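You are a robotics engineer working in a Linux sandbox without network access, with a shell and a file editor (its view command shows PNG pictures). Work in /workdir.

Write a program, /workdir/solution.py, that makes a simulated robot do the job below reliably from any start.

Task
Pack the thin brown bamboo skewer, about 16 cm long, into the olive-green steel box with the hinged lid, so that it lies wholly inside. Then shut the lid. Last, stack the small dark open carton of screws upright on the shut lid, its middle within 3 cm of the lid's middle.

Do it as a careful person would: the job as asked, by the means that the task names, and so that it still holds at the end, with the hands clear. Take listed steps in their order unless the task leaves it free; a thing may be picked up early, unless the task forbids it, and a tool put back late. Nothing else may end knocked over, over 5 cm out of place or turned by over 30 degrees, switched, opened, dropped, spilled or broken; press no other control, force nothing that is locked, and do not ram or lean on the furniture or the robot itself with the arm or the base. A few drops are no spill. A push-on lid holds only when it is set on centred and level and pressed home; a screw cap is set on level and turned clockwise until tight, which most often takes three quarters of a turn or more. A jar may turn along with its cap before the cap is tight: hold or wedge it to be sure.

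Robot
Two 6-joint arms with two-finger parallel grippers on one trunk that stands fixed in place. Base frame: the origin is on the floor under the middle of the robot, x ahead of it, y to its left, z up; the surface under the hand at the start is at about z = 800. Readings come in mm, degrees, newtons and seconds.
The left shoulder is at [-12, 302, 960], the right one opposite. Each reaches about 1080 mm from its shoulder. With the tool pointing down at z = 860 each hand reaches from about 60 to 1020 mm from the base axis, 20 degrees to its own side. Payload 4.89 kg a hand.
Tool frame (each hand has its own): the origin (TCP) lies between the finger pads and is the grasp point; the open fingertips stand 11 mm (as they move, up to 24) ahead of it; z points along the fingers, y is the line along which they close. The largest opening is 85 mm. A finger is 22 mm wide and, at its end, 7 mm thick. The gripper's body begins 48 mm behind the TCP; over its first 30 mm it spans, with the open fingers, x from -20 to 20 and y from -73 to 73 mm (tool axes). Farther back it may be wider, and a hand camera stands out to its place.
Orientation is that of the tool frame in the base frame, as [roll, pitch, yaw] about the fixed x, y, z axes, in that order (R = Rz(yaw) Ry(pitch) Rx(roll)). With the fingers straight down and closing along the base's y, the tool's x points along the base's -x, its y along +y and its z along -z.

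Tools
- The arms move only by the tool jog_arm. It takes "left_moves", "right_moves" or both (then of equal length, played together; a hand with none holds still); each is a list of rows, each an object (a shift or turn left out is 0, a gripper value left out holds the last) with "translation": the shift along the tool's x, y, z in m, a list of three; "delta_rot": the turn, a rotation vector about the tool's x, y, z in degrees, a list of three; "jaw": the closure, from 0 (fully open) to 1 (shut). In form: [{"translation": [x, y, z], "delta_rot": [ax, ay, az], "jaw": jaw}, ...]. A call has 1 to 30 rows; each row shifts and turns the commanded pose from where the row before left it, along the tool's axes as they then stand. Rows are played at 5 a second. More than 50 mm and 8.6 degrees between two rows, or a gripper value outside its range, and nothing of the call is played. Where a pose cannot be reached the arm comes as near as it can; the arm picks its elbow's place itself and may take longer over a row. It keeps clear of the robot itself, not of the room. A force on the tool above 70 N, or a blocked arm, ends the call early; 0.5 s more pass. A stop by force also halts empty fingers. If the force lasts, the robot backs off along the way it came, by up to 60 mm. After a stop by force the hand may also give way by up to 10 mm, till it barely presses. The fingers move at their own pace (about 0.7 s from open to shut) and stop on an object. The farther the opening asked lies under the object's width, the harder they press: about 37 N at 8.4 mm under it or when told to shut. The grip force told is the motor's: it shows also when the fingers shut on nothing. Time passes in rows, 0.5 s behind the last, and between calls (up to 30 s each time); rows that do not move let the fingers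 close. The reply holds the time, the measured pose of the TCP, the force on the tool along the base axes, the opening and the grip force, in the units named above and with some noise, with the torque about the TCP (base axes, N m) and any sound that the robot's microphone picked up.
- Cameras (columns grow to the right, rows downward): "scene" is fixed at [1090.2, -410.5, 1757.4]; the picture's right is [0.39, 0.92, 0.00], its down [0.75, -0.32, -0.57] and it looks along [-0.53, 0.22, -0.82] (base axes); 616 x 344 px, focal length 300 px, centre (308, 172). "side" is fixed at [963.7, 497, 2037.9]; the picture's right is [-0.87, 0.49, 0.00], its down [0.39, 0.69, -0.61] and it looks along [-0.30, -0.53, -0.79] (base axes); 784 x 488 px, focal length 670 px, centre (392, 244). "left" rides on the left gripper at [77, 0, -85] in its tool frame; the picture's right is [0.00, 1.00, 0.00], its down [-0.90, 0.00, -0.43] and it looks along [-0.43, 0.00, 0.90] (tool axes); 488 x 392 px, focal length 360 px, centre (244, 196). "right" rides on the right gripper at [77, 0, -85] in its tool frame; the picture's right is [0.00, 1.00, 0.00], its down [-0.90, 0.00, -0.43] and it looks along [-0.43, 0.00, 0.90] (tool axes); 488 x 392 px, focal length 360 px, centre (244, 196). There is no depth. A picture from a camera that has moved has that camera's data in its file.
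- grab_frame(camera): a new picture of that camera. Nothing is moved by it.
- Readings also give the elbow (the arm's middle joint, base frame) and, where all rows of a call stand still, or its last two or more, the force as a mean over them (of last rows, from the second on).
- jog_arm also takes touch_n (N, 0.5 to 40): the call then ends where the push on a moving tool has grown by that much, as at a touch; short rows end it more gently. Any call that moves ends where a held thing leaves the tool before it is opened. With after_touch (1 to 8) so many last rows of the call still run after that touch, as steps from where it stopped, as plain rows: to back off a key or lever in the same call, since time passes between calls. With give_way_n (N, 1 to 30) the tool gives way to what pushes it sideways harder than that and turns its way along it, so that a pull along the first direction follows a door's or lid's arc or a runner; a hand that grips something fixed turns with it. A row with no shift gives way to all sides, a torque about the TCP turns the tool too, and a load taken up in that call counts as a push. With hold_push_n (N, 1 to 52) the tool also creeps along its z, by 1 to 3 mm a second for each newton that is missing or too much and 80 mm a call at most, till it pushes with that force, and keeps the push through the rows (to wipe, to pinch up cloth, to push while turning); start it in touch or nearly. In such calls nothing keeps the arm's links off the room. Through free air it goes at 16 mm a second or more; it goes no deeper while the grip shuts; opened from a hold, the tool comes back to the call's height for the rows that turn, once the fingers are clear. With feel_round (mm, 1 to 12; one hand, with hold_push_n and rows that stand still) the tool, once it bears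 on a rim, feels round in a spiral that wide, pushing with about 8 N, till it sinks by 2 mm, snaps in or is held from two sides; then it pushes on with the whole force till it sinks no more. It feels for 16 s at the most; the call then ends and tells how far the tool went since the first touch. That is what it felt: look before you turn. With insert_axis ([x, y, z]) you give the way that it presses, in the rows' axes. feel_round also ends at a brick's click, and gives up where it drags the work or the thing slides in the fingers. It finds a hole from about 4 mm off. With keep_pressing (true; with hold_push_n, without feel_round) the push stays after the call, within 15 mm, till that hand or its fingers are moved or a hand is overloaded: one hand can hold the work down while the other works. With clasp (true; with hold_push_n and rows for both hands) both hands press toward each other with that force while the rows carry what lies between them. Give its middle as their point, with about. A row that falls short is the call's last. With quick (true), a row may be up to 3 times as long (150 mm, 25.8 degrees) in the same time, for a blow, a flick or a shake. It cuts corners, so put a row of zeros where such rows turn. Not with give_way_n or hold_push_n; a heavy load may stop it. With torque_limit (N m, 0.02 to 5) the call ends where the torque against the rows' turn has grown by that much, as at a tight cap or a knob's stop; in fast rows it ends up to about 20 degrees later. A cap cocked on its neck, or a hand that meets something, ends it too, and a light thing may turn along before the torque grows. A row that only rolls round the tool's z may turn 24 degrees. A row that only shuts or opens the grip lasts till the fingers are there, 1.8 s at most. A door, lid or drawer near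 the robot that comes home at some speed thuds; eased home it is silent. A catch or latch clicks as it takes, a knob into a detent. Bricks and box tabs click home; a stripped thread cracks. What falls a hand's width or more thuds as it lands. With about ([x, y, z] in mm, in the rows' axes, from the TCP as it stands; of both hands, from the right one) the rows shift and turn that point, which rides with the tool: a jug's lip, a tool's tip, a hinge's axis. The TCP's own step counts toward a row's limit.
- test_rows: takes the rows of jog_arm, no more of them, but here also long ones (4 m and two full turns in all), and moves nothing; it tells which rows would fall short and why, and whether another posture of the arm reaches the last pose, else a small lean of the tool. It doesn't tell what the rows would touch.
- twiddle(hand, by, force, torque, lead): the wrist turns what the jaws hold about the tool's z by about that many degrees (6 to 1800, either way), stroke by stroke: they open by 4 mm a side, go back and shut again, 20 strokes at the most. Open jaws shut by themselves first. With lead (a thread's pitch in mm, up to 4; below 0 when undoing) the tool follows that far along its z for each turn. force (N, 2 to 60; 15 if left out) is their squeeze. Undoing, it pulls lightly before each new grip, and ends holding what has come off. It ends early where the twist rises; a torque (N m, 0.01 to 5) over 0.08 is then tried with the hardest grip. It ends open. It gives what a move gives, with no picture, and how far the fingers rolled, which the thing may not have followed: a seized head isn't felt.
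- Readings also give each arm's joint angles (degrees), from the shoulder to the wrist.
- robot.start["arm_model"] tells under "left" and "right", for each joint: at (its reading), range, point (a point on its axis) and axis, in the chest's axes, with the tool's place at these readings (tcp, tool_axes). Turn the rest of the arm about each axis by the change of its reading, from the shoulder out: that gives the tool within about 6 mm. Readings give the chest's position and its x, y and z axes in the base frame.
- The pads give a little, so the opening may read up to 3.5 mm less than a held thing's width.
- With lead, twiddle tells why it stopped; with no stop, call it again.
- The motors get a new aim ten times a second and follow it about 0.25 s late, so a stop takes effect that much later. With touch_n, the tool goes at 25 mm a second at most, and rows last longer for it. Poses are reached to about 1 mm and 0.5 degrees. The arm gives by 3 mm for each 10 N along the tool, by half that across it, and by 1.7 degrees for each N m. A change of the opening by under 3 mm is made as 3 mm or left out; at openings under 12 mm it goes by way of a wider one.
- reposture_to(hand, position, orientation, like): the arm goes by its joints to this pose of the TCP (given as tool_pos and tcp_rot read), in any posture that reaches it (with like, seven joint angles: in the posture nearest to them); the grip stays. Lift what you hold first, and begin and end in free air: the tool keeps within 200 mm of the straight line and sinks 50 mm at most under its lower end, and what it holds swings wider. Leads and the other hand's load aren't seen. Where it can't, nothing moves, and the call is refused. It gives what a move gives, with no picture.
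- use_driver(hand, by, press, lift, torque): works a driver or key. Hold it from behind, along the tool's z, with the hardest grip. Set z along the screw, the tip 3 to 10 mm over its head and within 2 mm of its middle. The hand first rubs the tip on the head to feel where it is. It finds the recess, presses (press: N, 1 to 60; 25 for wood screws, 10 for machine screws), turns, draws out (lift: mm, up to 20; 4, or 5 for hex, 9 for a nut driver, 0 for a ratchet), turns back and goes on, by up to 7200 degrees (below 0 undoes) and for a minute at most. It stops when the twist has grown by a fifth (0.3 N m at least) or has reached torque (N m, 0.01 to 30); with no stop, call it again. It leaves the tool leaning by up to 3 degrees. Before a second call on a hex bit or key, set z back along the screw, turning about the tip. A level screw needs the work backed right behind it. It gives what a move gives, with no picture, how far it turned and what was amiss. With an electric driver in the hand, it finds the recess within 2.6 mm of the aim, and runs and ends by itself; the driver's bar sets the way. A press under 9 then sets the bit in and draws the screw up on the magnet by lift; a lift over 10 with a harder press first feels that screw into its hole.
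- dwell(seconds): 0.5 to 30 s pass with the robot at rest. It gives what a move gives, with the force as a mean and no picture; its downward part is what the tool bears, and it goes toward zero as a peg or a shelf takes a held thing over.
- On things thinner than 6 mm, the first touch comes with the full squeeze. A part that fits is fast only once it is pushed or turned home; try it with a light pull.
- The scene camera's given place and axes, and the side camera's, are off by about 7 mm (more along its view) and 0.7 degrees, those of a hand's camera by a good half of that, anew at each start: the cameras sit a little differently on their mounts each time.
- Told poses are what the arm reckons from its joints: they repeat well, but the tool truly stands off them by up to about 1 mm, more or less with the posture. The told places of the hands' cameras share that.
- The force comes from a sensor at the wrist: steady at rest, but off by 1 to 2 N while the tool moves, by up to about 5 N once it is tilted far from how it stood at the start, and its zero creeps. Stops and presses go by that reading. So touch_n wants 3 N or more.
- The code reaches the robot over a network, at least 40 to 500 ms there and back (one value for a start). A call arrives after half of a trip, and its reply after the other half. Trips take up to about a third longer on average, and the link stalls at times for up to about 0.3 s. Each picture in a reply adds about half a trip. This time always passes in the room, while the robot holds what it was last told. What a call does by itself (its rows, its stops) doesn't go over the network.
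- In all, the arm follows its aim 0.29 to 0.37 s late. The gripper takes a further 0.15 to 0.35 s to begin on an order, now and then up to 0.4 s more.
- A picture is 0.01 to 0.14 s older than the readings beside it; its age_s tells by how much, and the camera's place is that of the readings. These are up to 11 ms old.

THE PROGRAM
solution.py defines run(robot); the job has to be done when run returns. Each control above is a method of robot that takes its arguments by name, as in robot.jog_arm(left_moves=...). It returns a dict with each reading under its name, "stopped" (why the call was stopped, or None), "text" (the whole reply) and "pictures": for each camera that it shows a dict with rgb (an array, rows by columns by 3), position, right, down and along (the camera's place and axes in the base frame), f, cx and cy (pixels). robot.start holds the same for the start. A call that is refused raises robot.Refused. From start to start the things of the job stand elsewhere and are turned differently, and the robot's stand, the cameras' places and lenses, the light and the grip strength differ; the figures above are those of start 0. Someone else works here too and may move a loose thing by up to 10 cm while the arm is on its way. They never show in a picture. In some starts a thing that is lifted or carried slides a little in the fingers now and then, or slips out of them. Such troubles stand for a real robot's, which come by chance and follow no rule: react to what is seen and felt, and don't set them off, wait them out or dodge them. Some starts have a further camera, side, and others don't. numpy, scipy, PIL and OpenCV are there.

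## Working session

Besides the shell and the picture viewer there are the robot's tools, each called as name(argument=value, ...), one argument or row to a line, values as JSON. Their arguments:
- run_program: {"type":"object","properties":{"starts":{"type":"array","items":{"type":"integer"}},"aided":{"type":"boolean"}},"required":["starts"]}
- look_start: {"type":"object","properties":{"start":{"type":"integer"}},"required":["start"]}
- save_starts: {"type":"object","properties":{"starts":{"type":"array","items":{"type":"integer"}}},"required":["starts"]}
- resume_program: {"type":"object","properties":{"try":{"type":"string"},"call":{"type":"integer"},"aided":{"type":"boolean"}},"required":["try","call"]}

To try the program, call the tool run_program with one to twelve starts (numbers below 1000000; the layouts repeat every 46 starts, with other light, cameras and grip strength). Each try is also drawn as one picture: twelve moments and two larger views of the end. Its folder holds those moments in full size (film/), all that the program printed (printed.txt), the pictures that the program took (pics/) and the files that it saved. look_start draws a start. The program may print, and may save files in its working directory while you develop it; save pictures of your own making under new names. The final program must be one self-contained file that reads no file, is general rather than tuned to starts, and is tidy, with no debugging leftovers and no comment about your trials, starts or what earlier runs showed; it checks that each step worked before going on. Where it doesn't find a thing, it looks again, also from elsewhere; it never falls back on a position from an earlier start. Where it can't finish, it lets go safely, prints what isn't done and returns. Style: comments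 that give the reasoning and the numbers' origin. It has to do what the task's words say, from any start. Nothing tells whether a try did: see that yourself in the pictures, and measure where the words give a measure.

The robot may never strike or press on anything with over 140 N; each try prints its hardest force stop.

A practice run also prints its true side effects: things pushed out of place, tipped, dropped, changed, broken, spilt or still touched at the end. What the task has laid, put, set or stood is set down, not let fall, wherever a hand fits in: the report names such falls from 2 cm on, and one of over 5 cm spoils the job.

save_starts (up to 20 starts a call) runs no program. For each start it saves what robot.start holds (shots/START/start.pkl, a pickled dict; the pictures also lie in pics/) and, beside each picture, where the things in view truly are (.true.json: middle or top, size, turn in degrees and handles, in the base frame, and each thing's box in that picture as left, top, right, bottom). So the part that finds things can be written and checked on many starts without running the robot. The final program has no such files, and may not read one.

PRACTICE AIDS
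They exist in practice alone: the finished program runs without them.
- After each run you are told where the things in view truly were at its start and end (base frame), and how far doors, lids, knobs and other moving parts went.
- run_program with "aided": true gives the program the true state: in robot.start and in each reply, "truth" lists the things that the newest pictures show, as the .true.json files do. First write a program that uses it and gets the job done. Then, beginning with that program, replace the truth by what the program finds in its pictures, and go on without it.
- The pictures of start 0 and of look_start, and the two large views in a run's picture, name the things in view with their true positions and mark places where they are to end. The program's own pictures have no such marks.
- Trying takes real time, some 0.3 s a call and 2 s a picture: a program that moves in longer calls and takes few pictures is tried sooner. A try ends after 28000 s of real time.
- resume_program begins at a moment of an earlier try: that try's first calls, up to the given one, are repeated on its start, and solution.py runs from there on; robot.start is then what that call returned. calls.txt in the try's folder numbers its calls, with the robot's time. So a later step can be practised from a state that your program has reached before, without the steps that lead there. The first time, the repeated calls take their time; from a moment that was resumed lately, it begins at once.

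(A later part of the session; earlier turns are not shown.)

```bash
cd /workdir && ls runs | tail -3 && tail -5 solution.py && for s in 3 18 13; do echo "=== $s"; cut -c1-250 runs/054_start$s/log.txt | sed 's/ lid \[.*//' | sed -n '/INJECT/,$p' | head -48; done
```

```text
054_start5
054_start6
054_start8
_fs=Job.find_skewer
def fs(s):
    p=_fs(s); FIRST.append(p.p[0]); return p
Job.find_skewer=fs
Job.leave=_leave
=== 3
107.2 INJECT drop [ -16. -110.    0.]
108.6    !! [heard: thud] None
113.7   pic 6 left sk [547.0, 110.0, 802.0] 178.0 box [550.0, 212.0, 842.0] 6.0
113.7 box (549.2 211.9 800.0|0 0 5.7) 0.98 105.00
118.4   pic 7 left sk [547.0, 110.0, 802.0] 178.0 box [550.0, 212.0, 842.0] 6.0
118.4 sticks [[(543.6 110.2 800.0|0 0 -1.8) 148 [True True]]]
122.4   pic 8 left sk [547.0, 110.0, 802.0] 178.0 box [550.0, 212.0, 842.0] 6.0
135.1   pic 9 left sk [547.0, 110.0, 802.0] 178.0 box [550.0, 212.0, 842.0] 6.0
135.1 slide left (498.6 111.6 828.6|180 0 88.2) (573.6 109.2 828.6|180 0 88.2)
150.6 pressed (498.7 110.7 828.0|180 0 88.2) (498.6 111.6 828.6|180 0 88.2) [-1.4  0.4  2.9]
155.2 dragged (572.6 109.3 828.1|180 0 88.2) [-3.   0.2  3. ]
162.6   pic 10 left sk [567.0, 110.0, 802.0] 178.0 box [550.0, 212.0, 842.0] 6.0
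162.6 sticks [[(563.8 109.5 800.0|0 0 -1.9) 148 [True True]]]
166.6   pic 11 left sk [567.0, 110.0, 802.0] 178.0 box [550.0, 212.0, 842.0] 6.0
179.3   pic 12 left sk [567.0, 110.0, 802.0] 178.0 box [550.0, 212.0, 842.0] 6.0
179.3 slide left (518.8 111.0 828.6|180 0 88.1) (573.8 109.2 828.6|180 0 88.1)
196.6 pressed (518.5 110.8 828.2|180 -0 87.9) (518.8 111.0 828.6|180 0 88.1) [-1.4  0.1  4.8]
210.1   pic 13 left sk [580.0, 109.0, 802.0] 178.0 box [550.0, 212.0, 842.0] 6.0
210.1 box (551.3 211.4 800.0|0 0 5.4) 1.00 105.00
216.8   pic 14 left sk [580.0, 109.0, 802.0] 178.0 box [550.0, 212.0, 842.0] 6.0
216.8 sticks [[(576.5 109.4 800.0|0 0 -1.8) 148 [True True]]]
222.6   pic 15 left sk [580.0, 109.0, 802.0] 178.0 box [550.0, 212.0, 842.0] 6.0
233.7   pic 16 left sk [580.0, 109.0, 802.0] 178.0 box [550.0, 212.0, 842.0] 6.0
233.7 slide left (531.5 110.8 828.6|180 0 88.2) (586.5 109.1 828.6|180 0 88.2)
252.3 pressed (532.4 110.8 824.2|-180 0 88.3) (531.5 110.8 828.6|180 0 88.2) [-1.4  0.2  4.5]
256.0 dragged (586.5 108.7 824.1|-180 0 88.3) [-5.   0.5  6.3]
267.6   pic 17 left sk [521.0, 83.0, 802.0] 178.0 box [550.0, 212.0, 842.0] 6.0
267.6 sticks [[(546.4 81.9 800.0|0 0 -1.8) 94 [False True]]]
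273.8   pic 18 left sk [521.0, 83.0, 802.0] 178.0 box [550.0, 212.0, 842.0] 6.0
273.8 sticks [[(517.2 83.2 800.0|0 0 -1.8) 148 [True True]]]
273.8 take left (583.2 81.1 824.8|180 0 -1.8) (66.0 0.0 24.8|180 0 0.0)
284.5   pic 19 left sk [521.0, 83.0, 802.0] 178.0 box [550.0, 212.0, 842.0] 6.0
284.5 last [[(525.9 82.9 800.0|0 0 -1.9) 140.00 [False True]]]
294.7 width 4.00
300.5   pic 20 left sk [583.0, 214.0, 1042.0] -175.0 box [550.0, 212.0, 842.0] 6.0
300.5 refit (550.6 211.3 800.0|0 0 6.6) 1.00 105.00
311.1 touch (616.3 219.0 829.8|-180 -0 6.7) (616.2 218.9 828.8|180 0 6.6)
325.2   pic 21 left sk [552.0, 211.0, 806.0] -173.0 box [550.0, 212.0, 842.0] 6.0
325.2 sticks [[(551.5 210.8 800.0|0 0 7.1) 154 [True True]] [(427.0 130.5 800.0|0 0 -90.0) 52 [True False]]]
326.9   pic 22 left sk [552.0, 211.0, 806.0] -173.0 box [550.0, 212.0, 842.0] 6.0
326.9 box (549.8 211.2 800.0|0 0 5.6) 1.00 105.00
326.9 swing left [-1 30 0 0]
330.5   pic 23 left sk [552.0, 211.0, 806.0] -173.0 box [550.0, 212.0, 842.0] 6.0
330.5 refit (549.1 209.8 800.0|0 0 5.7) 0.98 105.00
330.5    test every row is in reach
336.5 width 8.00 [-1.6 -1.6 -0.8]
350.6 swung (554.8 170.4 929.0|179 0 -174.2) (553.5 171.0 932.5|-180 0 -174.3) [-1.2  0.1  0.6]
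355.7   pic 24 left sk [552.0, 210.0, 806.0] -173.0 box [550.0, 211.0, 842.0] 6.0
=== 18
40.5 INJECT drop [-42. -96.   0.]
41.7    !! [heard: thud] None
46.9   pic 3 left sk [384.0, 417.0, 802.0] 38.0 box [423.0, 328.0, 842.0] -134.0
46.9 box (423.2 328.9 800.0|0 0 -134.4) 1.00 105.00
57.7   pic 4 left sk [384.0, 417.0, 802.0] 38.0 box [423.0, 328.0, 842.0] -134.0
57.7 sticks [[(389.7 422.1 800.0|0 0 38.0) 139 [True True]]]
61.4   pic 5 left sk [384.0, 417.0, 802.0] 38.0 box [423.0, 328.0, 842.0] -134.0
69.2   pic 6 left sk [384.0, 417.0, 802.0] 38.0 box [423.0, 328.0, 842.0] -134.0
69.2 slide left (352.0 397.3 828.4|180 -4 -52.0) (395.3 431.2 828.4|180 -4 -52.0)
83.0 pressed (353.6 395.8 827.9|180 -4 -51.9) (352.0 397.3 828.4|180 -4 -52.0) [-0.6 -0.3  3.8]
92.6   pic 7 left sk [386.0, 418.0, 802.0] 38.0 box [444.0, 262.0, 842.0] -127.0
92.6 box (443.4 261.5 800.0|0 0 -127.7) 0.96 105.00
99.4   pic 8 left sk [386.0, 418.0, 802.0] 38.0 box [444.0, 262.0, 842.0] -127.0
99.4 box (443.6 262.4 800.0|0 0 -127.3) 1.00 105.00
106.0   pic 9 left sk [386.0, 418.0, 802.0] 38.0 box [444.0, 262.0, 842.0] -127.0
106.0 sticks [[(389.8 421.6 800.0|0 0 38.0) 142 [True True]]]
106.0 take left (337.8 380.9 824.8|-180 0 -142.0) (66.0 0.0 24.8|180 0 0.0)
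113.0   pic 10 left sk [386.0, 418.0, 802.0] 38.0 box [444.0, 262.0, 842.0] -127.0
113.0 last [[(385.5 418.2 800.0|0 0 38.0) 146.00 [True False]]]
122.4 width 4.00
128.2   pic 11 left sk [423.0, 235.0, 1041.0] 52.0 box [444.0, 262.0, 842.0] -127.0
128.2 refit (446.0 263.7 800.0|0 0 -127.9) 1.00 105.00
137.4 touch (406.1 212.3 829.3|-180 0 -127.6) (405.4 211.6 828.8|-180 0 -127.9)
150.0   pic 12 left sk [444.0, 262.0, 806.0] 52.0 box [443.0, 262.0, 842.0] -127.0
150.0 sticks [[(445.3 263.1 800.0|0 0 52.3) 152 [True True]]]
151.4   pic 13 left sk [444.0, 262.0, 806.0] 52.0 box [443.0, 262.0, 842.0] -127.0
151.4 box (443.2 262.4 800.0|0 0 -127.4) 0.99 105.00
151.4 swing left [1 30 0 0]
158.3   pic 14 left sk [444.0, 262.0, 806.0] 52.0 box [443.0, 262.0, 842.0] -127.0
158.3 refit (440.4 260.5 800.0|0 0 -127.6) 0.99 105.00
158.3    test every row is in reach
163.4 width 7.90 [-0.5  0.9  1.8]
176.4 swung (409.9 286.5 930.4|-179 -0 -127.3) (410.6 286.1 932.5|180 0 -127.5) [ 0.1 -0.4  0.9]
181.7   pic 15 left sk [443.0, 263.0, 806.0] 53.0 box [442.0, 263.0, 842.0] -127.0
181.7 box (441.9 261.0 800.0|0 0 -127.1) 0.97 0.00
190.3   pic 16 right sk [443.0, 263.0, 806.0] 53.0 box [442.0, 263.0, 842.0] -127.0
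190.3 carton [[(788.7 -623.6 800.0|0 0 -2.4) 0.00] [(738.2 -542.5 891.0|0 0 -90.7) 0.00]]
194.0   pic 17 right sk [443.0, 263.0, 806.0] 53.0 box [442.0, 263.0, 842.0] -127.0
194.0 carton [[(501.6 -345.0 800.0|0 0 -89.7) 0.95] [(474.8 -342.2 891.0|0 0 -90.1) 0.00]]
194.0 take right (501.6 -345.0 830.0|180 0 -89.7) (0.0 0.0 30.0|180 0 0.0)
200.2   pic 18 right sk [443.0, 263.0, 806.0] 53.0 box [442.0, 263.0, 842.0] -127.0
200.2 last (502.7 -346.9 800.0|0 0 -89.3) 0.99
208.2 width 71.90
215.9   pic 19 right sk [443.0, 263.0, 806.0] 53.0 box [442.0, 263.0, 842.0] -127.0
215.9 refit (442.0 262.3 800.0|0 0 -127.0) 0.95 0.00
224.4 touch (455.9 251.5 920.5|180 -0 -126.9) (455.6 252.1 921.0|-180 0 -127.0)
231.9   pic 20 right sk [443.0, 263.0, 806.0] 53.0 box [442.0, 263.0, 842.0] -127.0
231.9 carton [[(471.3 226.5 800.0|0 0 53.0) 0.00] [(455.8 254.8 891.0|0 0 52.9) 0.00]]
=== 13
44.3 INJECT drop [ 13. 118.   0.]
45.6    !! [heard: thud] None
50.5   pic 3 left sk [666.0, 423.0, 802.0] -27.0 box [507.0, 412.0, 842.0] -90.0
50.5 box (507.0 411.9 800.0|0 0 -89.5) 1.00 105.00
60.9   pic 4 left sk [666.0, 423.0, 802.0] -27.0 box [507.0, 412.0, 842.0] -90.0
60.9 sticks [[(666.4 423.9 800.0|0 0 -27.4) 138 [True False]]]
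70.0   pic 5 left sk [666.0, 423.0, 802.0] -27.0 box [507.0, 412.0, 842.0] -90.0
70.0 sticks [[(670.2 421.4 800.0|0 0 -27.4) 144 [True True]]]
80.5   pic 6 left sk [666.0, 423.0, 802.0] -27.0 box [507.0, 412.0, 842.0] -90.0
80.5 relay (600.0 0.0 800.0|0 0 0.0)
80.5 take left (728.8 391.0 824.8|180 0 -27.4) (66.0 0.0 24.8|180 0 0.0)
95.9   pic 7 left sk [666.0, 423.0, 802.0] -27.0 box [507.0, 412.0, 842.0] -90.0
95.9 last [[(672.2 420.3 800.0|0 0 -27.4) 142.00 [False True]]]
133.8   pic 8 left sk [666.0, 423.0, 802.0] -27.0 box [508.0, 411.0, 842.0] -89.0
133.8 box (507.4 411.6 800.0|0 0 -88.7) 1.00 105.00
140.2   pic 9 left sk [666.0, 423.0, 802.0] -27.0 box [508.0, 411.0, 842.0] -89.0
140.2 sticks [[(670.5 421.4 800.0|0 0 -27.4) 144 [True True]]]
148.4   pic 10 left sk [666.0, 423.0, 802.0] -27.0 box [508.0, 411.0, 842.0] -89.0
148.4 relay (600.0 0.0 800.0|0 0 0.0)
148.4 take left (729.1 391.1 824.8|180 0 -27.4) (66.0 0.0 24.8|180 0 0.0)
157.7   pic 11 left sk [666.0, 423.0, 802.0] -27.0 box [508.0, 411.0, 842.0] -89.0
157.7 last [[(672.7 419.7 800.0|0 0 -27.4) 139.00 [False True]]]
182.0 width 4.00
205.0 touch (666.5 1.0 824.3|-180 -0 0.1) (666.0 0.0 824.8|180 0 0.0)
218.3   pic 12 left sk [593.0, 1.0, 802.0] 0.0 box [511.0, 409.0, 842.0] -86.0
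218.3 sticks [[(597.6 1.1 800.0|0 0 0.0) 144 [True True]] [(633.8 -169.2 800.0|0 0 89.0) 106 [True True]] [(603.3 -221.3 800.0|0 0 0.1) 61 [True True]]]
218.3 take left (531.6 1.0 824.8|-180 0 -180.0) (66.0 0.0 24.8|180 0 0.0)
225.2   pic 13 left sk [585.0, -82.0, 802.0] 0.0 box [511.0, 409.0, 842.0] -86.0
225.2 last []
231.5   pic 14 left sk [585.0, -83.0, 802.0] 0.0 box [511.0, 409.0, 842.0] -86.0
231.5 box (512.1 410.4 800.0|0 0 -86.6) 1.00 101.00
236.7   pic 15 left sk [585.0, -83.0, 802.0] 0.0 box [511.0, 409.0, 842.0] -86.0
236.7 sticks [[(589.9 -82.3 800.0|0 0 -0.5) 144 [True True]]]
236.7 take left (523.9 -81.7 824.8|180 0 179.5) (66.0 0.0 24.8|180 0 0.0)
246.4   pic 16 left sk [585.0, -83.0, 802.0] 0.0 box [511.0, 409.0, 842.0] -86.0
246.4 last [[(585.1 -82.6 800.0|0 0 -0.4) 148.00 [True False]]]
255.8 width 4.00
263.7   pic 17 left sk [515.0, 379.0, 1042.0] 93.0 box [511.0, 409.0, 842.0] -86.0
263.7 refit (511.7 410.0 800.0|0 0 -86.0) 0.99 101.00
275.8 touch (516.6 343.3 829.5|-180 0 -86.3) (516.2 344.1 828.8|180 0 -86.0)
286.3   pic 18 left sk [513.0, 407.0, 806.0] 94.0 box [512.0, 409.0, 842.0] -86.0
286.3 sticks [[(513.4 414.9 800.0|0 0 93.8) 145 [True True]]]
287.8   pic 19 left sk [513.0, 407.0, 806.0] 94.0 box [512.0, 409.0, 842.0] -86.0
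287.8 box (511.5 409.0 800.0|0 0 -86.3) 1.00 105.00
287.8 swing left [1 30 0 0]
291.9   pic 20 left sk [513.0, 407.0, 806.0] 94.0 box [512.0, 409.0, 842.0] -86.0
291.9 refit (511.5 408.2 800.0|0 0 -86.3) 1.00 105.00
291.9    test every row is in reach
```

```bash
cd /workdir/dev; ls; wc -l parts/*; cat parts/00_head.py; cat parts/10_see.py
```

```text
b1.py
b2.py
bag.py
build.py
c1.py
c2.py
c3.py
c4.py
c5.py
c6.py
c7.py
c8.py
cache.pkl
cache.py
col.py
common.py
cur.py
d1.py
d10.py
d11.py
d12.py
d13.py
d2.py
d3.py
d4.py
d5.py
d6.py
d7.py
d8.py
d9.py
dbg1.py
devtail.py
ds.py
e1.py
e10.py
e11.py
e12.py
e13.py
e14.py
e15.py
e16.py
e17.py
e18.py
e19.py
e2.py
e20.py
e21.py
e22.py
e23.py
e24.py
e25.py
e26.py
e27.py
e3.py
e4.py
e5.py
e6.py
e7.py
e8.py
e9.py
ed.py
ev1.py
ev2.py
exp2.py
exp3.py
exp4.py
exp5.py
exp6.py
exp_tail.py
f1.py
f2.py
feas.py
feas2.py
final_v1.py
final_v2.py
final_v3.py
inj1.py
inj2.py
kin.py
lg.py
lib.py
m.py
mkcur.py
mkexp.py
mkinj.sh
mot.py
moved.py
ov.py
ov2.py
p1.py
p2.py
p3.py
p4.py
parts
parts_v2
parts_v3
piv.py
q.py
sheet.py
slides.py
sm.py
st.py
t1.py
w1.py
w2.py
w3.py
x1.py
  154 parts/00_head.py
  399 parts/10_see.py
  160 parts/20_arm.py
  103 parts/30_hand.py
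  694 parts/40_job.py
 1510 total
"""Pack the bamboo skewer into the olive steel box, shut the lid, stack the carton of screws on it.

Units are mm, degrees and newtons, in the robot's base frame unless said otherwise.
The file goes from geometry over seeing, arm model and planning to the job itself.
"""
import itertools
from typing import NamedTuple

import cv2
import numpy as np
from scipy.spatial.distance import cdist
from scipy.spatial.transform import Rotation

# ----------------------------------------------------------------------------- shapes
X, Y, Z = np.eye(3)
TABLE_Z = 800.0            # given to within a little; every set-down ends by touch
REACH = ((250, 1100), (-750, 750))   # x and y range of the bench that the arms can serve

# Measured sizes of the things. Where they stand is always found in the pictures.
SKEWER_LENGTH, SKEWER_RADIUS = 154.0, 2.0

# Box frame: origin on the table under its middle, x along it, y toward the hinge.
BOX_HALF = np.array([100.0, 60.0, 42.5])
BOX_WALL, BOX_FLOOR = 3.0, 4.0
HINGE = np.array([0.0, 63.0, 86.0])
LETTERING, LETTERING_HALF = np.array([0.0, -60.0, 42.0]), np.array([56.0, 0.0, 9.0])     # yellow, on its front
# Lid frame: origin on the hinge, the box's axes when shut. Open, it rests 105 degrees up.
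LID_OPEN = 105.0
LID_MIDDLE, LID_HALF = np.array([0.0, -63.0, 2.5]), np.array([102.0, 62.0, 2.5])
LID_TOP = 91.0             # height of the shut lid's face over the table
OPEN_HEIGHT = 210.0        # of the open lid's edge
BAR = np.array([0.0, -103.0, 32.5])   # middle of the handle's bar
BAR_HALF_LENGTH, BAR_RADIUS = 48.0, 4.0

# The carton is widest half way up; above that it tapers to a pale cut rim.
CARTON_HALF = np.array([56.0, 36.0, 26.0])
RIM_HALF = np.array([47.0, 28.0])
RIM = np.array([(x * RIM_HALF[0], y * RIM_HALF[1], 55.0) for x in (-1, 1) for y in (-1, 1)])
RIM_SUPPORT = 0.8          # share of its outline on an edge: nearly all of it, and 3/4 if a side is missed
INSIDE_LIGHT = 0.62        # just inside the rim it is dark all round, at about half the bench's light or less

# From the robot's description.
FULL_OPENING = 85.0
PAD_HALF_WIDTH, PAD_THICKNESS = 11.0, 7.0
CAMERA_AT, CAMERA_TILT = np.array([77.0, 0.0, -85.0]), 25.5     # the hand's camera in the tool frame

CLUTTER_Z = TABLE_Z + 110  # other loose things on the bench stay under this
LOOKOUT_X = 760.0          # farther out, lamps and the like may hang over the bench
TRAVEL_STEP = 36.0         # mm a row, that is 180 mm a second
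TRAVEL_MARGIN = 25.0       # covers the errors of the arm model (6 mm) and of seeing, and cut corners
RISE = 145.0               # lifts a thing from the bench over the clutter
TRIES = 20                 # for each of the three steps; a slippery thing may take many
SELF_MARGIN = 15.0         # the controller keeps an arm about this far from itself and the trunk,
ARM_MARGIN = 65.0          # and this far from the other arm


def tip_length(opening):
    """How far the fingertips stand ahead of the TCP: they swing on 57 mm links, 11 to 24.6 mm."""
    return np.sqrt(57.15 ** 2 - (opening / 2 - 5.2) ** 2) - 32.3


# ----------------------------------------------------------------------------- geometry
def unit(v):
    return np.asarray(v, float) / np.linalg.norm(v)


def flat_distance(a, b):
    return np.linalg.norm((a - b)[:2])


def rot(axis, degrees):
    x, y, z = axis
    k = np.array([[0, -z, y], [z, 0, -x], [-y, x, 0]])
    a = np.radians(degrees)
    return np.eye(3) + np.sin(a) * k + (1 - np.cos(a)) * k @ k


def turn_between(a, b):
    """Rotation vector in degrees, about a's own axes, that turns a into b."""
    return Rotation.from_matrix(a.T @ b).as_rotvec(degrees=True)


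def pointing_down(heading):
    """Tool axes with the fingers straight down and the tool's x (camera side) along heading."""
    x = unit([heading[0], heading[1], 0.0])
    return np.column_stack([x, np.cross(x, Z), -Z])


class Pose(NamedTuple):
    p: np.ndarray
    R: np.ndarray

    @classmethod
    def upright(cls, x, y, z, yaw):
        return cls(np.array([x, y, z], float), rot(Z, yaw))

    @property
    def yaw(self):
        return np.degrees(np.arctan2(self.R[1, 0], self.R[0, 0]))

    def at(self, local):
        return np.asarray(local, float) @ self.R.T + self.p

    def local(self, points):
        return (np.asarray(points, float) - self.p) @ self.R

    def __matmul__(self, other):
        return Pose(self.at(other.p), self.R @ other.R)

    @property
    def inverse(self):
        return Pose(-self.p @ self.R, self.R.T)

    def turned(self, axis, degrees):
        return Pose(self.p, self.R @ rot(axis, degrees))

    def shifted(self, by):
        return Pose(self.p + by, self.R)

    def headed(self, yaw):
        """The same place and lean, turned about the vertical to this yaw."""
        return Pose(self.p, rot(Z, yaw - self.yaw) @ self.R)

    def toward(self, other, t):
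        turn = Rotation.from_rotvec(turn_between(self.R, other.R) * t, degrees=True)
        return Pose(self.p + (other.p - self.p) * t, self.R @ turn.as_matrix())


def lattice(*axes):
    return np.array(list(itertools.product(*axes)), float)


def level_grid(ticks, z):
    """A square of points at height z: an array x by y by 3."""
    return np.stack(np.broadcast_arrays(ticks[:, None], ticks, z), -1)


def corners(middle, half):
    return middle + lattice((-1, 1), (-1, 1), (-1, 1)) * half


def both_ways(pose):
    return [pose, pose.turned(Z, 180)]


def lid_frame(box, angle):
    return Pose(box.at(HINGE), box.R @ rot(X, -angle))


def spun(points, yaws):
    """The points turned about z by each of the yaws: an array yaws x points x 3."""
    return np.stack([points @ rot(Z, yaw).T for yaw in yaws])


# ----------------------------------------------------------------------------- seeing
def ramp(value, zero, one):
    return np.clip((value - zero) / (one - zero), 0, 1)


def bench_white(rgb):
    """Colour of the white bench in this picture: the brighter half of its nearly grey pixels."""
    px = rgb[::4, ::4].reshape(-1, 3) + 1.0
    warmth, light = px[:, 0] / px[:, 2], px[:, 1] / np.percentile(px[:, 1], 97)
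    # The camera's cast may be as strong as a colour, so grey is what the least warm bright things
    # show. The wooden floor is 1.6 times as warm as that.
    grey = px[(warmth < 1.25 * np.percentile(warmth[light > 0.6], 15)) & (light > 0.3)]
    return np.median(grey[grey.mean(1) >= np.median(grey.mean(1))], axis=0)


class View:
    """One picture with its camera, and maps of the colours that matter."""

    def __init__(self, picture, shift=np.zeros(3), blockers=()):
        """shift corrects the camera's place; blockers are convex solids in front of the lens."""
        self.camera = Pose(np.asarray(picture["position"], float) + shift,
                           np.column_stack([picture[k] for k in ("right", "down", "along")]))
        self.f, self.centre = picture["f"], np.array([picture["cx"], picture["cy"]]) - 0.5
        rgb = cv2.GaussianBlur(np.asarray(picture["rgb"], np.float32), (0, 0), 0.7)
        # Dividing by the bench's white takes out exposure and colour cast.
        rgb = ((rgb + 4) / (bench_white(rgb) + 4)).astype(np.float32)
        self.light = np.ascontiguousarray(rgb[..., 1])
        red, blue = np.log(rgb[..., 0] / self.light), np.log(rgb[..., 2] / self.light)
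        # In log ratios to green, (red, blue) is about (-0.04, -0.25) for the olive paint,
        # (0.25, -0.4) for bamboo and the wooden floor, and (0, 0) for all grey things.
        self.olive = (ramp(blue, -0.04, -0.14) * ramp(red, 0.12, 0.05) * ramp(red, -0.22, -0.14)
                      * ramp(self.light, 0.9, 0.75))
        # In deep shadow, as on the box's inner walls, the ratios are mere grain.
        self.brown = np.clip(np.minimum(red, -0.8 * blue), 0, 0.3) * ramp(self.light, 0.06, 0.16)
        self.dark = ramp(self.light, 0.8, 0.5)
        self.grey = ramp(np.hypot(red, blue), 0.2, 0.1)
        # Shadows on the bench are soft; bright steel is as grey, but it has edges.
        smooth = cv2.morphologyEx(self.light, cv2.MORPH_GRADIENT, np.ones((5, 5))) < 0.15
        self.bench = self.grey * smooth * (self.light > 0.55)
        self.free = np.ones(self.light.shape, np.float32)
        for solid in blockers:
            self.mask(solid)

    def mask(self, solid):
        cv2.fillConvexPoly(self.free, cv2.convexHull(np.int32(self.project(solid))), 0)

    def project(self, points):
        c = self.camera.local(points)
        return self.centre + self.f * c[..., :2] / np.maximum(c[..., 2:], 1.0)

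    def pixels(self, image, uv):
        """Bilinear values of image at the pixel places uv; 0 outside the picture."""
        flat = np.clip(uv, -10, 10000).reshape(-1, 2).astype(np.float32)
        rows = np.resize(flat, (len(flat) // 1000 + 1, 1000, 2))    # remap wants a 2-d block
        values = cv2.remap(np.float32(image), rows, None, cv2.INTER_LINEAR)
        return values.ravel()[:len(flat)].reshape(uv.shape[:-1])

    def sample(self, image, points):
        return self.pixels(image, self.project(points))

    def sees(self, points):
        return self.sample(self.free, points) > 0.99

    def bare(self, points):
        """Whether all the points show as white bench, if need be in shadow."""
        return self.sample(self.free * self.bench, points).min() > 0.6


def outline(view, solids):
    """Points on the visible silhouette of the convex solids, and its outward picture normals."""
    flat = [view.project(s).astype(np.float32) for s in solids]
    hulls = [cv2.convexHull(uv, returnPoints=False).ravel() for uv in flat]
    points, normals = [np.zeros((0, 3))], [np.zeros((0, 2))]
    for k, (solid, uv, hull) in enumerate(zip(solids, flat, hulls)):
        others = [flat[m][hulls[m]] for m in range(len(solids)) if m != k]
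        for i, j in zip(hull, np.roll(hull, -1)):
            count = min(int(np.linalg.norm(uv[j] - uv[i]) / 5), 60)      # a point in 5 pixels
            if count < 2:
                continue
            normal = unit([uv[j, 1] - uv[i, 1], uv[i, 0] - uv[j, 0]])
            normal *= np.sign(normal @ (uv[i] - uv.mean(0)))
            edge = np.linspace(solid[i], solid[j], count + 2)[1:-1]
            beyond = view.project(edge) + 3 * normal
            keep = view.pixels(view.free, beyond) * view.pixels(view.free, beyond - 6 * normal) > 0.99
            for other in others:
                keep &= [cv2.pointPolygonTest(other, tuple(b), False) < 0 for b in beyond]
            points.append(edge[keep])
            normals.append(np.tile(normal, (keep.sum(), 1)))
    return np.vstack(points), np.vstack(normals)


def step_edge(view, image):
    """Edge measure: how much higher image is just inside the outline than just outside it."""
    return lambda uv, normals, gap: view.pixels(image, uv - gap * normals) - view.pixels(image, uv + gap * normals)


def rim_edge(view):
    """Edge measure: how much lighter it is on the outline, which may be a thin line, than inside it."""
    def measure(uv, normals, gap):
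        line = np.max([view.pixels(view.light, uv + k * (gap - 1) * normals) for k in (-1, -0.5, 0, 0.5, 1)], axis=0)
        return line - view.pixels(view.light, uv - (1.3 * gap + 2) * normals)
    return measure


def contrast(view, edge, points, normals, gap):
    """The edge measure at each point of an outline, taken gap pixels wide; 0 where it is hidden."""
    uv = view.project(points)
    seen = view.pixels(view.free, uv + gap * normals) * view.pixels(view.free, uv - gap * normals)
    return seen * edge(uv, normals, gap)


def fit_outline(view, edge, shape, pose, span, enough):
    """Slide and turn an upright thing by up to about span till its outline lies on edges.

    shape(pose) gives its convex solids; a contrast over enough counts no more. Returns the pose,
    and the contrast and place in the thing's frame of each point of the outline.
    """
    step = span / 4
    per_mm = view.f / max(view.camera.local(np.vstack(shape(pose)))[:, 2].mean(), 50.0)
    for reach in (4, 2, 2, 2, 2, 2):
        points, normals = outline(view, shape(pose))
        if len(points) < 12:
            return pose, np.zeros(0), np.zeros((0, 3))
        gap = np.clip(0.8 * step * per_mm, 1.2, 8)       # wide enough to bridge a step of the search
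        ticks = np.arange(-reach, reach + 1) * step
        yaws = np.degrees(ticks / np.linalg.norm((points - pose.p)[:, :2], axis=1).max())
        shifts = lattice(ticks, ticks, [0])
        moved = spun(points - pose.p, yaws)[:, None] + (pose.p + shifts)[None, :, None]
        # Each direction of edge gets about the same say, or one long edge would outvote two short ones.
        weights = 1 / (8 + ((normals @ normals.T) ** 4).sum(1))
        score = np.clip(contrast(view, edge, moved, normals, gap), -0.1, enough) @ weights
        i, j = np.unravel_index(score.argmax(), score.shape)
        pose = Pose(pose.p + shifts[j], rot(Z, yaws[i]) @ pose.R)
        step /= 2
    points, normals = outline(view, shape(pose))
    return pose, contrast(view, edge, points, normals, 1 + 1.6 * per_mm), pose.local(points)


def finger_solids(tool, opening):
    """All that the two fingers may hide from the hand's camera, with 4 mm to spare."""
    inner, tip = opening / 2 - 4, tip_length(opening) + 4
    pad = lattice((-PAD_HALF_WIDTH - 4, PAD_HALF_WIDTH + 4), (inner, inner + PAD_THICKNESS + 12), (tip - 25, tip))
    finger = np.vstack([pad, lattice((-20, 20), (inner - 12, 75), (-45,))])
    return [tool.at(finger * [1, sign, 1]) for sign in (-1, 1)]


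def camera_shift(picture, tool, opening):
    """Error of the hand camera's told place, in tool axes, from where the open finger pads show.

    The mount is off by some 4 mm, as much as the play of the grasps. Returns the shift and the
    share of the pads' outline that was found.
    """
    view = View(picture)
    # Three edges of each pad stand out against the background: across the tip, along the tip and
    # down the far side. The tip is rounded, so it shows about 2 mm short.
    half, tip = opening / 2, tip_length(opening) - 2
    edges = [((9.5, half + 1.5, tip), (9.5, half + 5.5, tip), 10), ((7, half, tip), (-7, half, tip), 10),
             ((-PAD_HALF_WIDTH, half, tip - 3), (-PAD_HALF_WIDTH, half, tip - 26), 14)]
    points, normals = [], []
    for (a, b, count), mirror in itertools.product(edges, ([1, -1, 1], [1, 1, 1])):
        points.append(tool.at(np.linspace(a, b, count) * mirror))
        (u0, v0), (u1, v1) = view.project(points[-1][[0, -1]])
        normals.append(np.tile(unit([v1 - v0, u0 - u1]) * np.sign(b[1] - a[1] or -1) * mirror[1], (count, 1)))
    points, normals = np.vstack(points), np.vstack(normals)
    edge, shift = step_edge(view, -view.light), np.zeros(3)
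    # While the steps are coarse, any clear edge counts in full; the last ones climb to its steepest place.
    for step, reach, enough in ((1.5, 7, 0.25), (0.7, 2, 0.25), (0.35, 3, 1.0), (0.17, 3, 1.0)):
        ticks = np.arange(-reach, reach + 1) * step
        shifts = shift + lattice(ticks, ticks, ticks)
        found = contrast(view, edge, points - (shifts @ tool.R.T)[:, None], normals, 1 + 2 * step)
        best = np.clip(found, -0.1, enough).mean(1).argmax()
        shift = shifts[best]
    return shift, np.mean(found[best] > 0.1)


def agreed(views, image_of, points):
    """Mean of image_of(view) at the points over the views that show them; 0 where none does."""
    seen = sum(v.sees(points).astype(float) for v in views)
    return sum(v.sample(image_of(v) * v.free, points) for v in views) / np.maximum(seen, 1)


def best_places(score_at, seeds, yaws, apart, least):
    """Up to four distinct poses that score_at(places, yaw) rates over least, best first."""
    score = np.array([score_at(seeds, yaw) for yaw in yaws]) if len(seeds) else np.zeros(0)
    found = []
    while len(found) < 4 and score.size and score.max() > least:
        i, j = np.unravel_index(score.argmax(), score.shape)
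        found.append(Pose.upright(*seeds[j], yaws[i]))
        alike = np.cos(np.radians(yaws - yaws[i])) > np.cos(np.radians(apart[1]))
        score[np.outer(alike, np.linalg.norm(seeds - seeds[j], axis=1) < apart[0])] = 0
    return found


def bench_grid(step, z):
    return lattice(np.arange(*REACH[0], step), np.arange(*REACH[1], step), [z])


def box_solids(box, angle):
    return [box.at(corners(Z * BOX_HALF[2], BOX_HALF)),
            lid_frame(box, angle).at(corners(LID_MIDDLE, LID_HALF))]


def guess_box(views, angle):
    """Rough poses of the box, best first: where its body and lid would be olive in all views."""
    body = lattice((-92, -46, 0, 46, 92), (-52, 0, 52), (8, 45, 80))
    plate = LID_MIDDLE + lattice((-92, -46, 0, 46, 92), (-52, -20, 20, 50), (0,))
    model = np.vstack([body, lid_frame(Pose(np.zeros(3), np.eye(3)), angle).at(plate)])
    grid = bench_grid(10, TABLE_Z)
    core = agreed(views, lambda v: v.olive, grid[:, None] + lattice((-25, 25), (-25, 25), (30, 60))).mean(1)
    seeds = grid[core > max(0.25, 0.6 * core.max())]

    def score_at(places, yaw):
        return agreed(views, lambda v: v.olive, places[:, None] + model @ rot(Z, yaw).T).mean(1)

    return best_places(score_at, seeds, np.arange(0, 360, 6), (150, 60), 0.3)


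class BoxFit(NamedTuple):
    pose: Pose
    lid_angle: float
    support: float      # the share of the outline that shows as an edge, at the ends or the sides if less there


def fit_box(view, box, angle, span):
    """Fit the box, known to about span and with its lid at angle, to a near view."""
    # Olive parts it from the floor; darkness from the bench where glare washes the colour out.
    edge = step_edge(view, 0.6 * view.olive + 0.8 * np.clip(1 - view.light, 0, 0.7))
    box, found, local = fit_outline(view, edge, lambda pose: box_solids(pose, angle), box, span, 0.5)
    # Ends and sides count apart: the sides alone would fit a box that was slid lengthwise.
    ends = np.abs(local[:, 0]) > BOX_HALF[0] - 0.1
    shares = [ramp(found[part], 0.06, 0.2).mean() for part, least in ((ends, 20), (~ends, 8)) if part.sum() >= least]
    return BoxFit(box, angle, min(shares) if len(found) >= 30 else 0.0)


def lid_stands(view, box):
    """Whether it is olive where an open lid would jut out past the shut box, on either long side."""
    shut = cv2.convexHull(np.float32(view.project(np.vstack(box_solids(box, 0)))))
    for way in both_ways(box):
        plate = lid_frame(way, LID_OPEN).at(LID_MIDDLE + lattice(np.arange(-95, 96, 10), np.arange(-55, 56, 10), [0]))
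        beyond = view.sees(plate) & [cv2.pointPolygonTest(shut, tuple(uv), True) < -4 for uv in view.project(plate)]
        if beyond.any() and view.sample(view.olive, plate[beyond]).mean() > 0.3:
            return True
    return False


def fit_box_and_lid(view, box):
    """Fits for a box that is known only roughly, and whose lid may be open or shut."""
    wide, shut = (fit_box(view, box, angle, 24) for angle in (LID_OPEN, 0.0))
    # The body of the open box has nearly the outline of the shut one, so that alone proves nothing.
    fits = [wide] if lid_stands(view, shut.pose) else [wide, shut]
    if 0.25 < wide.support < 0.85:
        # Near upright the hinge's friction holds the lid, so it needn't be at its stop.
        others = (fit_box(view, box, angle, 24) for angle in LID_OPEN - np.arange(4, 17, 4))
        fits += [fit for fit in others if fit.support > wide.support + 0.15]
    return fits


def guess_carton(views):
    """Rough poses of dark grey things of the carton's size with bare bench round them, best first."""
    inside = lattice((-42, -14, 14, 42), (-22, 0, 22), (10, 40))
    around = np.vstack([lattice((-45, -15, 15, 45), (-50, 50), (0,)), lattice((-70, 70), (-25, 0, 25), (0,))])
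    grid = bench_grid(8, TABLE_Z)
    core = agreed(views, lambda v: v.dark * v.grey, grid[:, None] + lattice((-12, 12), (-12, 12), (10, 40)))
    seeds = grid[core.mean(1) > 0.55]

    def score_at(places, yaw):
        turned = rot(Z, yaw).T
        full = agreed(views, lambda v: v.dark * v.grey, places[:, None] + inside @ turned).mean(1)
        # The thing itself hides the bench behind it, so one view that shows it bare is enough.
        bare = np.max([v.sample(1 - v.dark * v.grey, places[:, None] + around @ turned) for v in views], axis=0)
        return full * bare.mean(1) ** 2

    return best_places(score_at, seeds, np.arange(0, 180, 15), (70, 180), 0.3)


def seek_rim(view, rough):
    """The pose on rough's level and within 140 mm of it at which most of a rim shows round a dark inside.

    Every place and turn is tried, since the carton's dark shape runs together with shadows and the box.
    """
    size, reach, options = 200, 140, []
    ticks = np.arange(-size, size + 1.0)
    plan = view.sample(view.light, rough.at(level_grid(ticks, RIM[0, 2])))      # from above, a pixel for a mm
    for yaw in range(-90, 90, 3):
        light = cv2.warpAffine(plan, cv2.getRotationMatrix2D((size, size), -yaw, 1), plan.shape)
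        line, score = cv2.dilate(light, np.ones((3, 3))), 0
        for axis, sign in itertools.product((0, 1), (-1, 1)):
            inside = np.roll(light, 4 * sign, axis)
            step = np.clip(line - inside, 0, 0.2) * (inside < INSIDE_LIGHT)     # a strong side makes up for no other
            side = cv2.blur(step, np.roll((int(1.8 * RIM_HALF[1 - axis]) | 1, 1), axis))
            score += np.roll(side, -sign * int(RIM_HALF[axis]), axis)
        score = score[size - reach:size + reach, size - reach:size + reach]
        place = np.array(np.unravel_index(score.argmax(), score.shape)) - reach
        options.append((score.max(), rough.turned(Z, yaw) @ Pose.upright(*place, 0, 0)))
    return max(options, key=lambda option: option[0])[1]


def fit_carton(view, rough):
    """The carton's pose near rough, and the share of its pale rim that shows; 0 if it is some other thing."""
    carton, found, _ = fit_outline(view, rim_edge(view), lambda pose: [pose.at(RIM)], seek_rim(view, rough), 8, 0.35)
    across, border = np.arange(-8, 3.1, 0.5), []
    for quarter in range(4):
        out, length = np.roll(RIM_HALF, quarter)
        strip = lattice(out + across, np.linspace(-0.85, 0.85, 30) * length, [RIM[0, 2]])
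        strip = carton.turned(Z, 90 * quarter).at(strip).reshape(len(across), -1, 3)
        seen = view.sees(strip).all(0)
        if seen.mean() < 0.5:
            return carton, 0.0
        light = view.sample(view.light, strip[:, seen])
        # Each side of the rim is one straight line, so it outlasts a median along it; chance edges don't.
        # It is some 0.27 of the bench's light over the inside, and a third of that at the worst.
        profile = np.median(light, axis=1)
        if profile[across >= -3].max() - profile[across <= -4].mean() < 0.075:
            return carton, 0.0
        border.extend(light[(across >= -5) & (across <= -3)].ravel())
    # Ragged dark things have edges everywhere too, but the bench shows through them; the box isn't grey.
    grey = view.sample(view.grey, carton.at(level_grid(np.arange(-22, 23, 2), RIM[0, 2]))).mean()
    return carton, np.mean(found > 0.08) if np.percentile(border, 90) < INSIDE_LIGHT and grey > 0.4 else 0.0


class Stick(NamedTuple):
    """A straight brown stretch: its two ends, and for each whether it was seen to end there."""
    ends: np.ndarray
    closed: tuple

    @property
    def length(self):
        return np.linalg.norm(self.ends[1] - self.ends[0])

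    def misfit(self):
        """How unlike the whole skewer it is, in mm. The point tapers out of sight, by 8 mm as a rule."""
        return abs(self.length - (SKEWER_LENGTH - 8)) + 16 * self.closed.count(False)

    @property
    def middle(self):
        return self.ends.mean(0)

    @property
    def direction(self):
        return unit(self.ends[1] - self.ends[0])

    @property
    def pose(self):
        """Its frame on the bench."""
        return Pose.upright(*self.middle[:2], TABLE_Z, np.degrees(np.arctan2(*self.direction[1::-1])))


def trace_stick(view, start, direction):
    """Follow a thin, level brown line that passes near start."""
    along, across = np.arange(-200.0, 201.0), np.arange(-6, 6.1, 0.5)
    for _ in range(3):
        sideways = np.cross(Z, direction)
        strip = start + along[:, None, None] * direction + across[:, None] * sideways
        brown = view.sample(view.brown, strip)
        flank = np.maximum(brown[:, :3].mean(1), brown[:, -3:].mean(1))
        ridge = np.maximum(brown - flank[:, None], 0)
        seen = view.sees(strip[:, 8:17]).all(1)
        height = ridge[:, 6:19].max(1) * seen
        level = np.percentile(height[np.abs(along) < 25], 75)
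        if level < 0.04:
            return None
        # Glare may break the line for a few mm; longer gaps end it.
        on = cv2.morphologyEx(np.uint8(height > 0.35 * level)[:, None], cv2.MORPH_CLOSE, np.ones((9, 1))).ravel()
        runs = np.split(np.flatnonzero(on), np.flatnonzero(np.diff(np.flatnonzero(on)) > 1) + 1)
        run = max(runs, key=lambda r: np.sum(np.abs(along[r]) < 40))
        if len(run) < 25:
            return None
        weight = ridge[run] ** 2
        offset = weight @ across / (weight.sum(1) + 1e-9)
        slope, intercept = np.polyfit(along[run], offset, 1, w=height[run] + 1e-6)
        ends = np.array([start + s * direction + (intercept + slope * s) * sideways for s in along[run[[0, -1]]]])
        start, direction = ends.mean(0), unit(ends[1] - ends[0])
    if np.percentile(np.abs(offset - intercept - slope * along[run]), 85) > 1.2:
        return None                                        # bent like a wire
    if np.median(flank[run]) > 0.1:
        return None                                        # a joint or grain of the wooden floor
    closed = (bool(seen[max(run[0] - 6, 0)]), bool(seen[min(run[-1] + 6, len(along) - 1)]))
    return Stick(ends, closed)


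def find_sticks(view, z, centre, radius):
    """Thin straight brown lines at height z within radius of centre, the skewer's length first."""
    plane = level_grid(np.arange(-radius, radius, 1.5), z) + [*centre[:2], 0]
    brown = view.sample(view.brown * view.free, plane)
    # A top-hat 13 mm wide keeps thin lines and drops wide brown things such as the floor.
    thin = cv2.morphologyEx(brown, cv2.MORPH_TOPHAT, cv2.getStructuringElement(cv2.MORPH_ELLIPSE, (9, 9)))
    count, labels, stats, _ = cv2.connectedComponentsWithStats(np.uint8(thin > 0.05))
    sticks = []
    for k in range(1, count):
        if np.hypot(*stats[k, 2:4]) * 1.5 < 30:
            continue
        points = plane[labels == k]
        direction = np.linalg.svd(points - points.mean(0), full_matrices=False)[2][0]
        stick = trace_stick(view, points.mean(0), direction)
        if stick and 50 < stick.length < SKEWER_LENGTH + 20:
            sticks.append(stick)
    return sorted(sticks, key=Stick.misfit)
```

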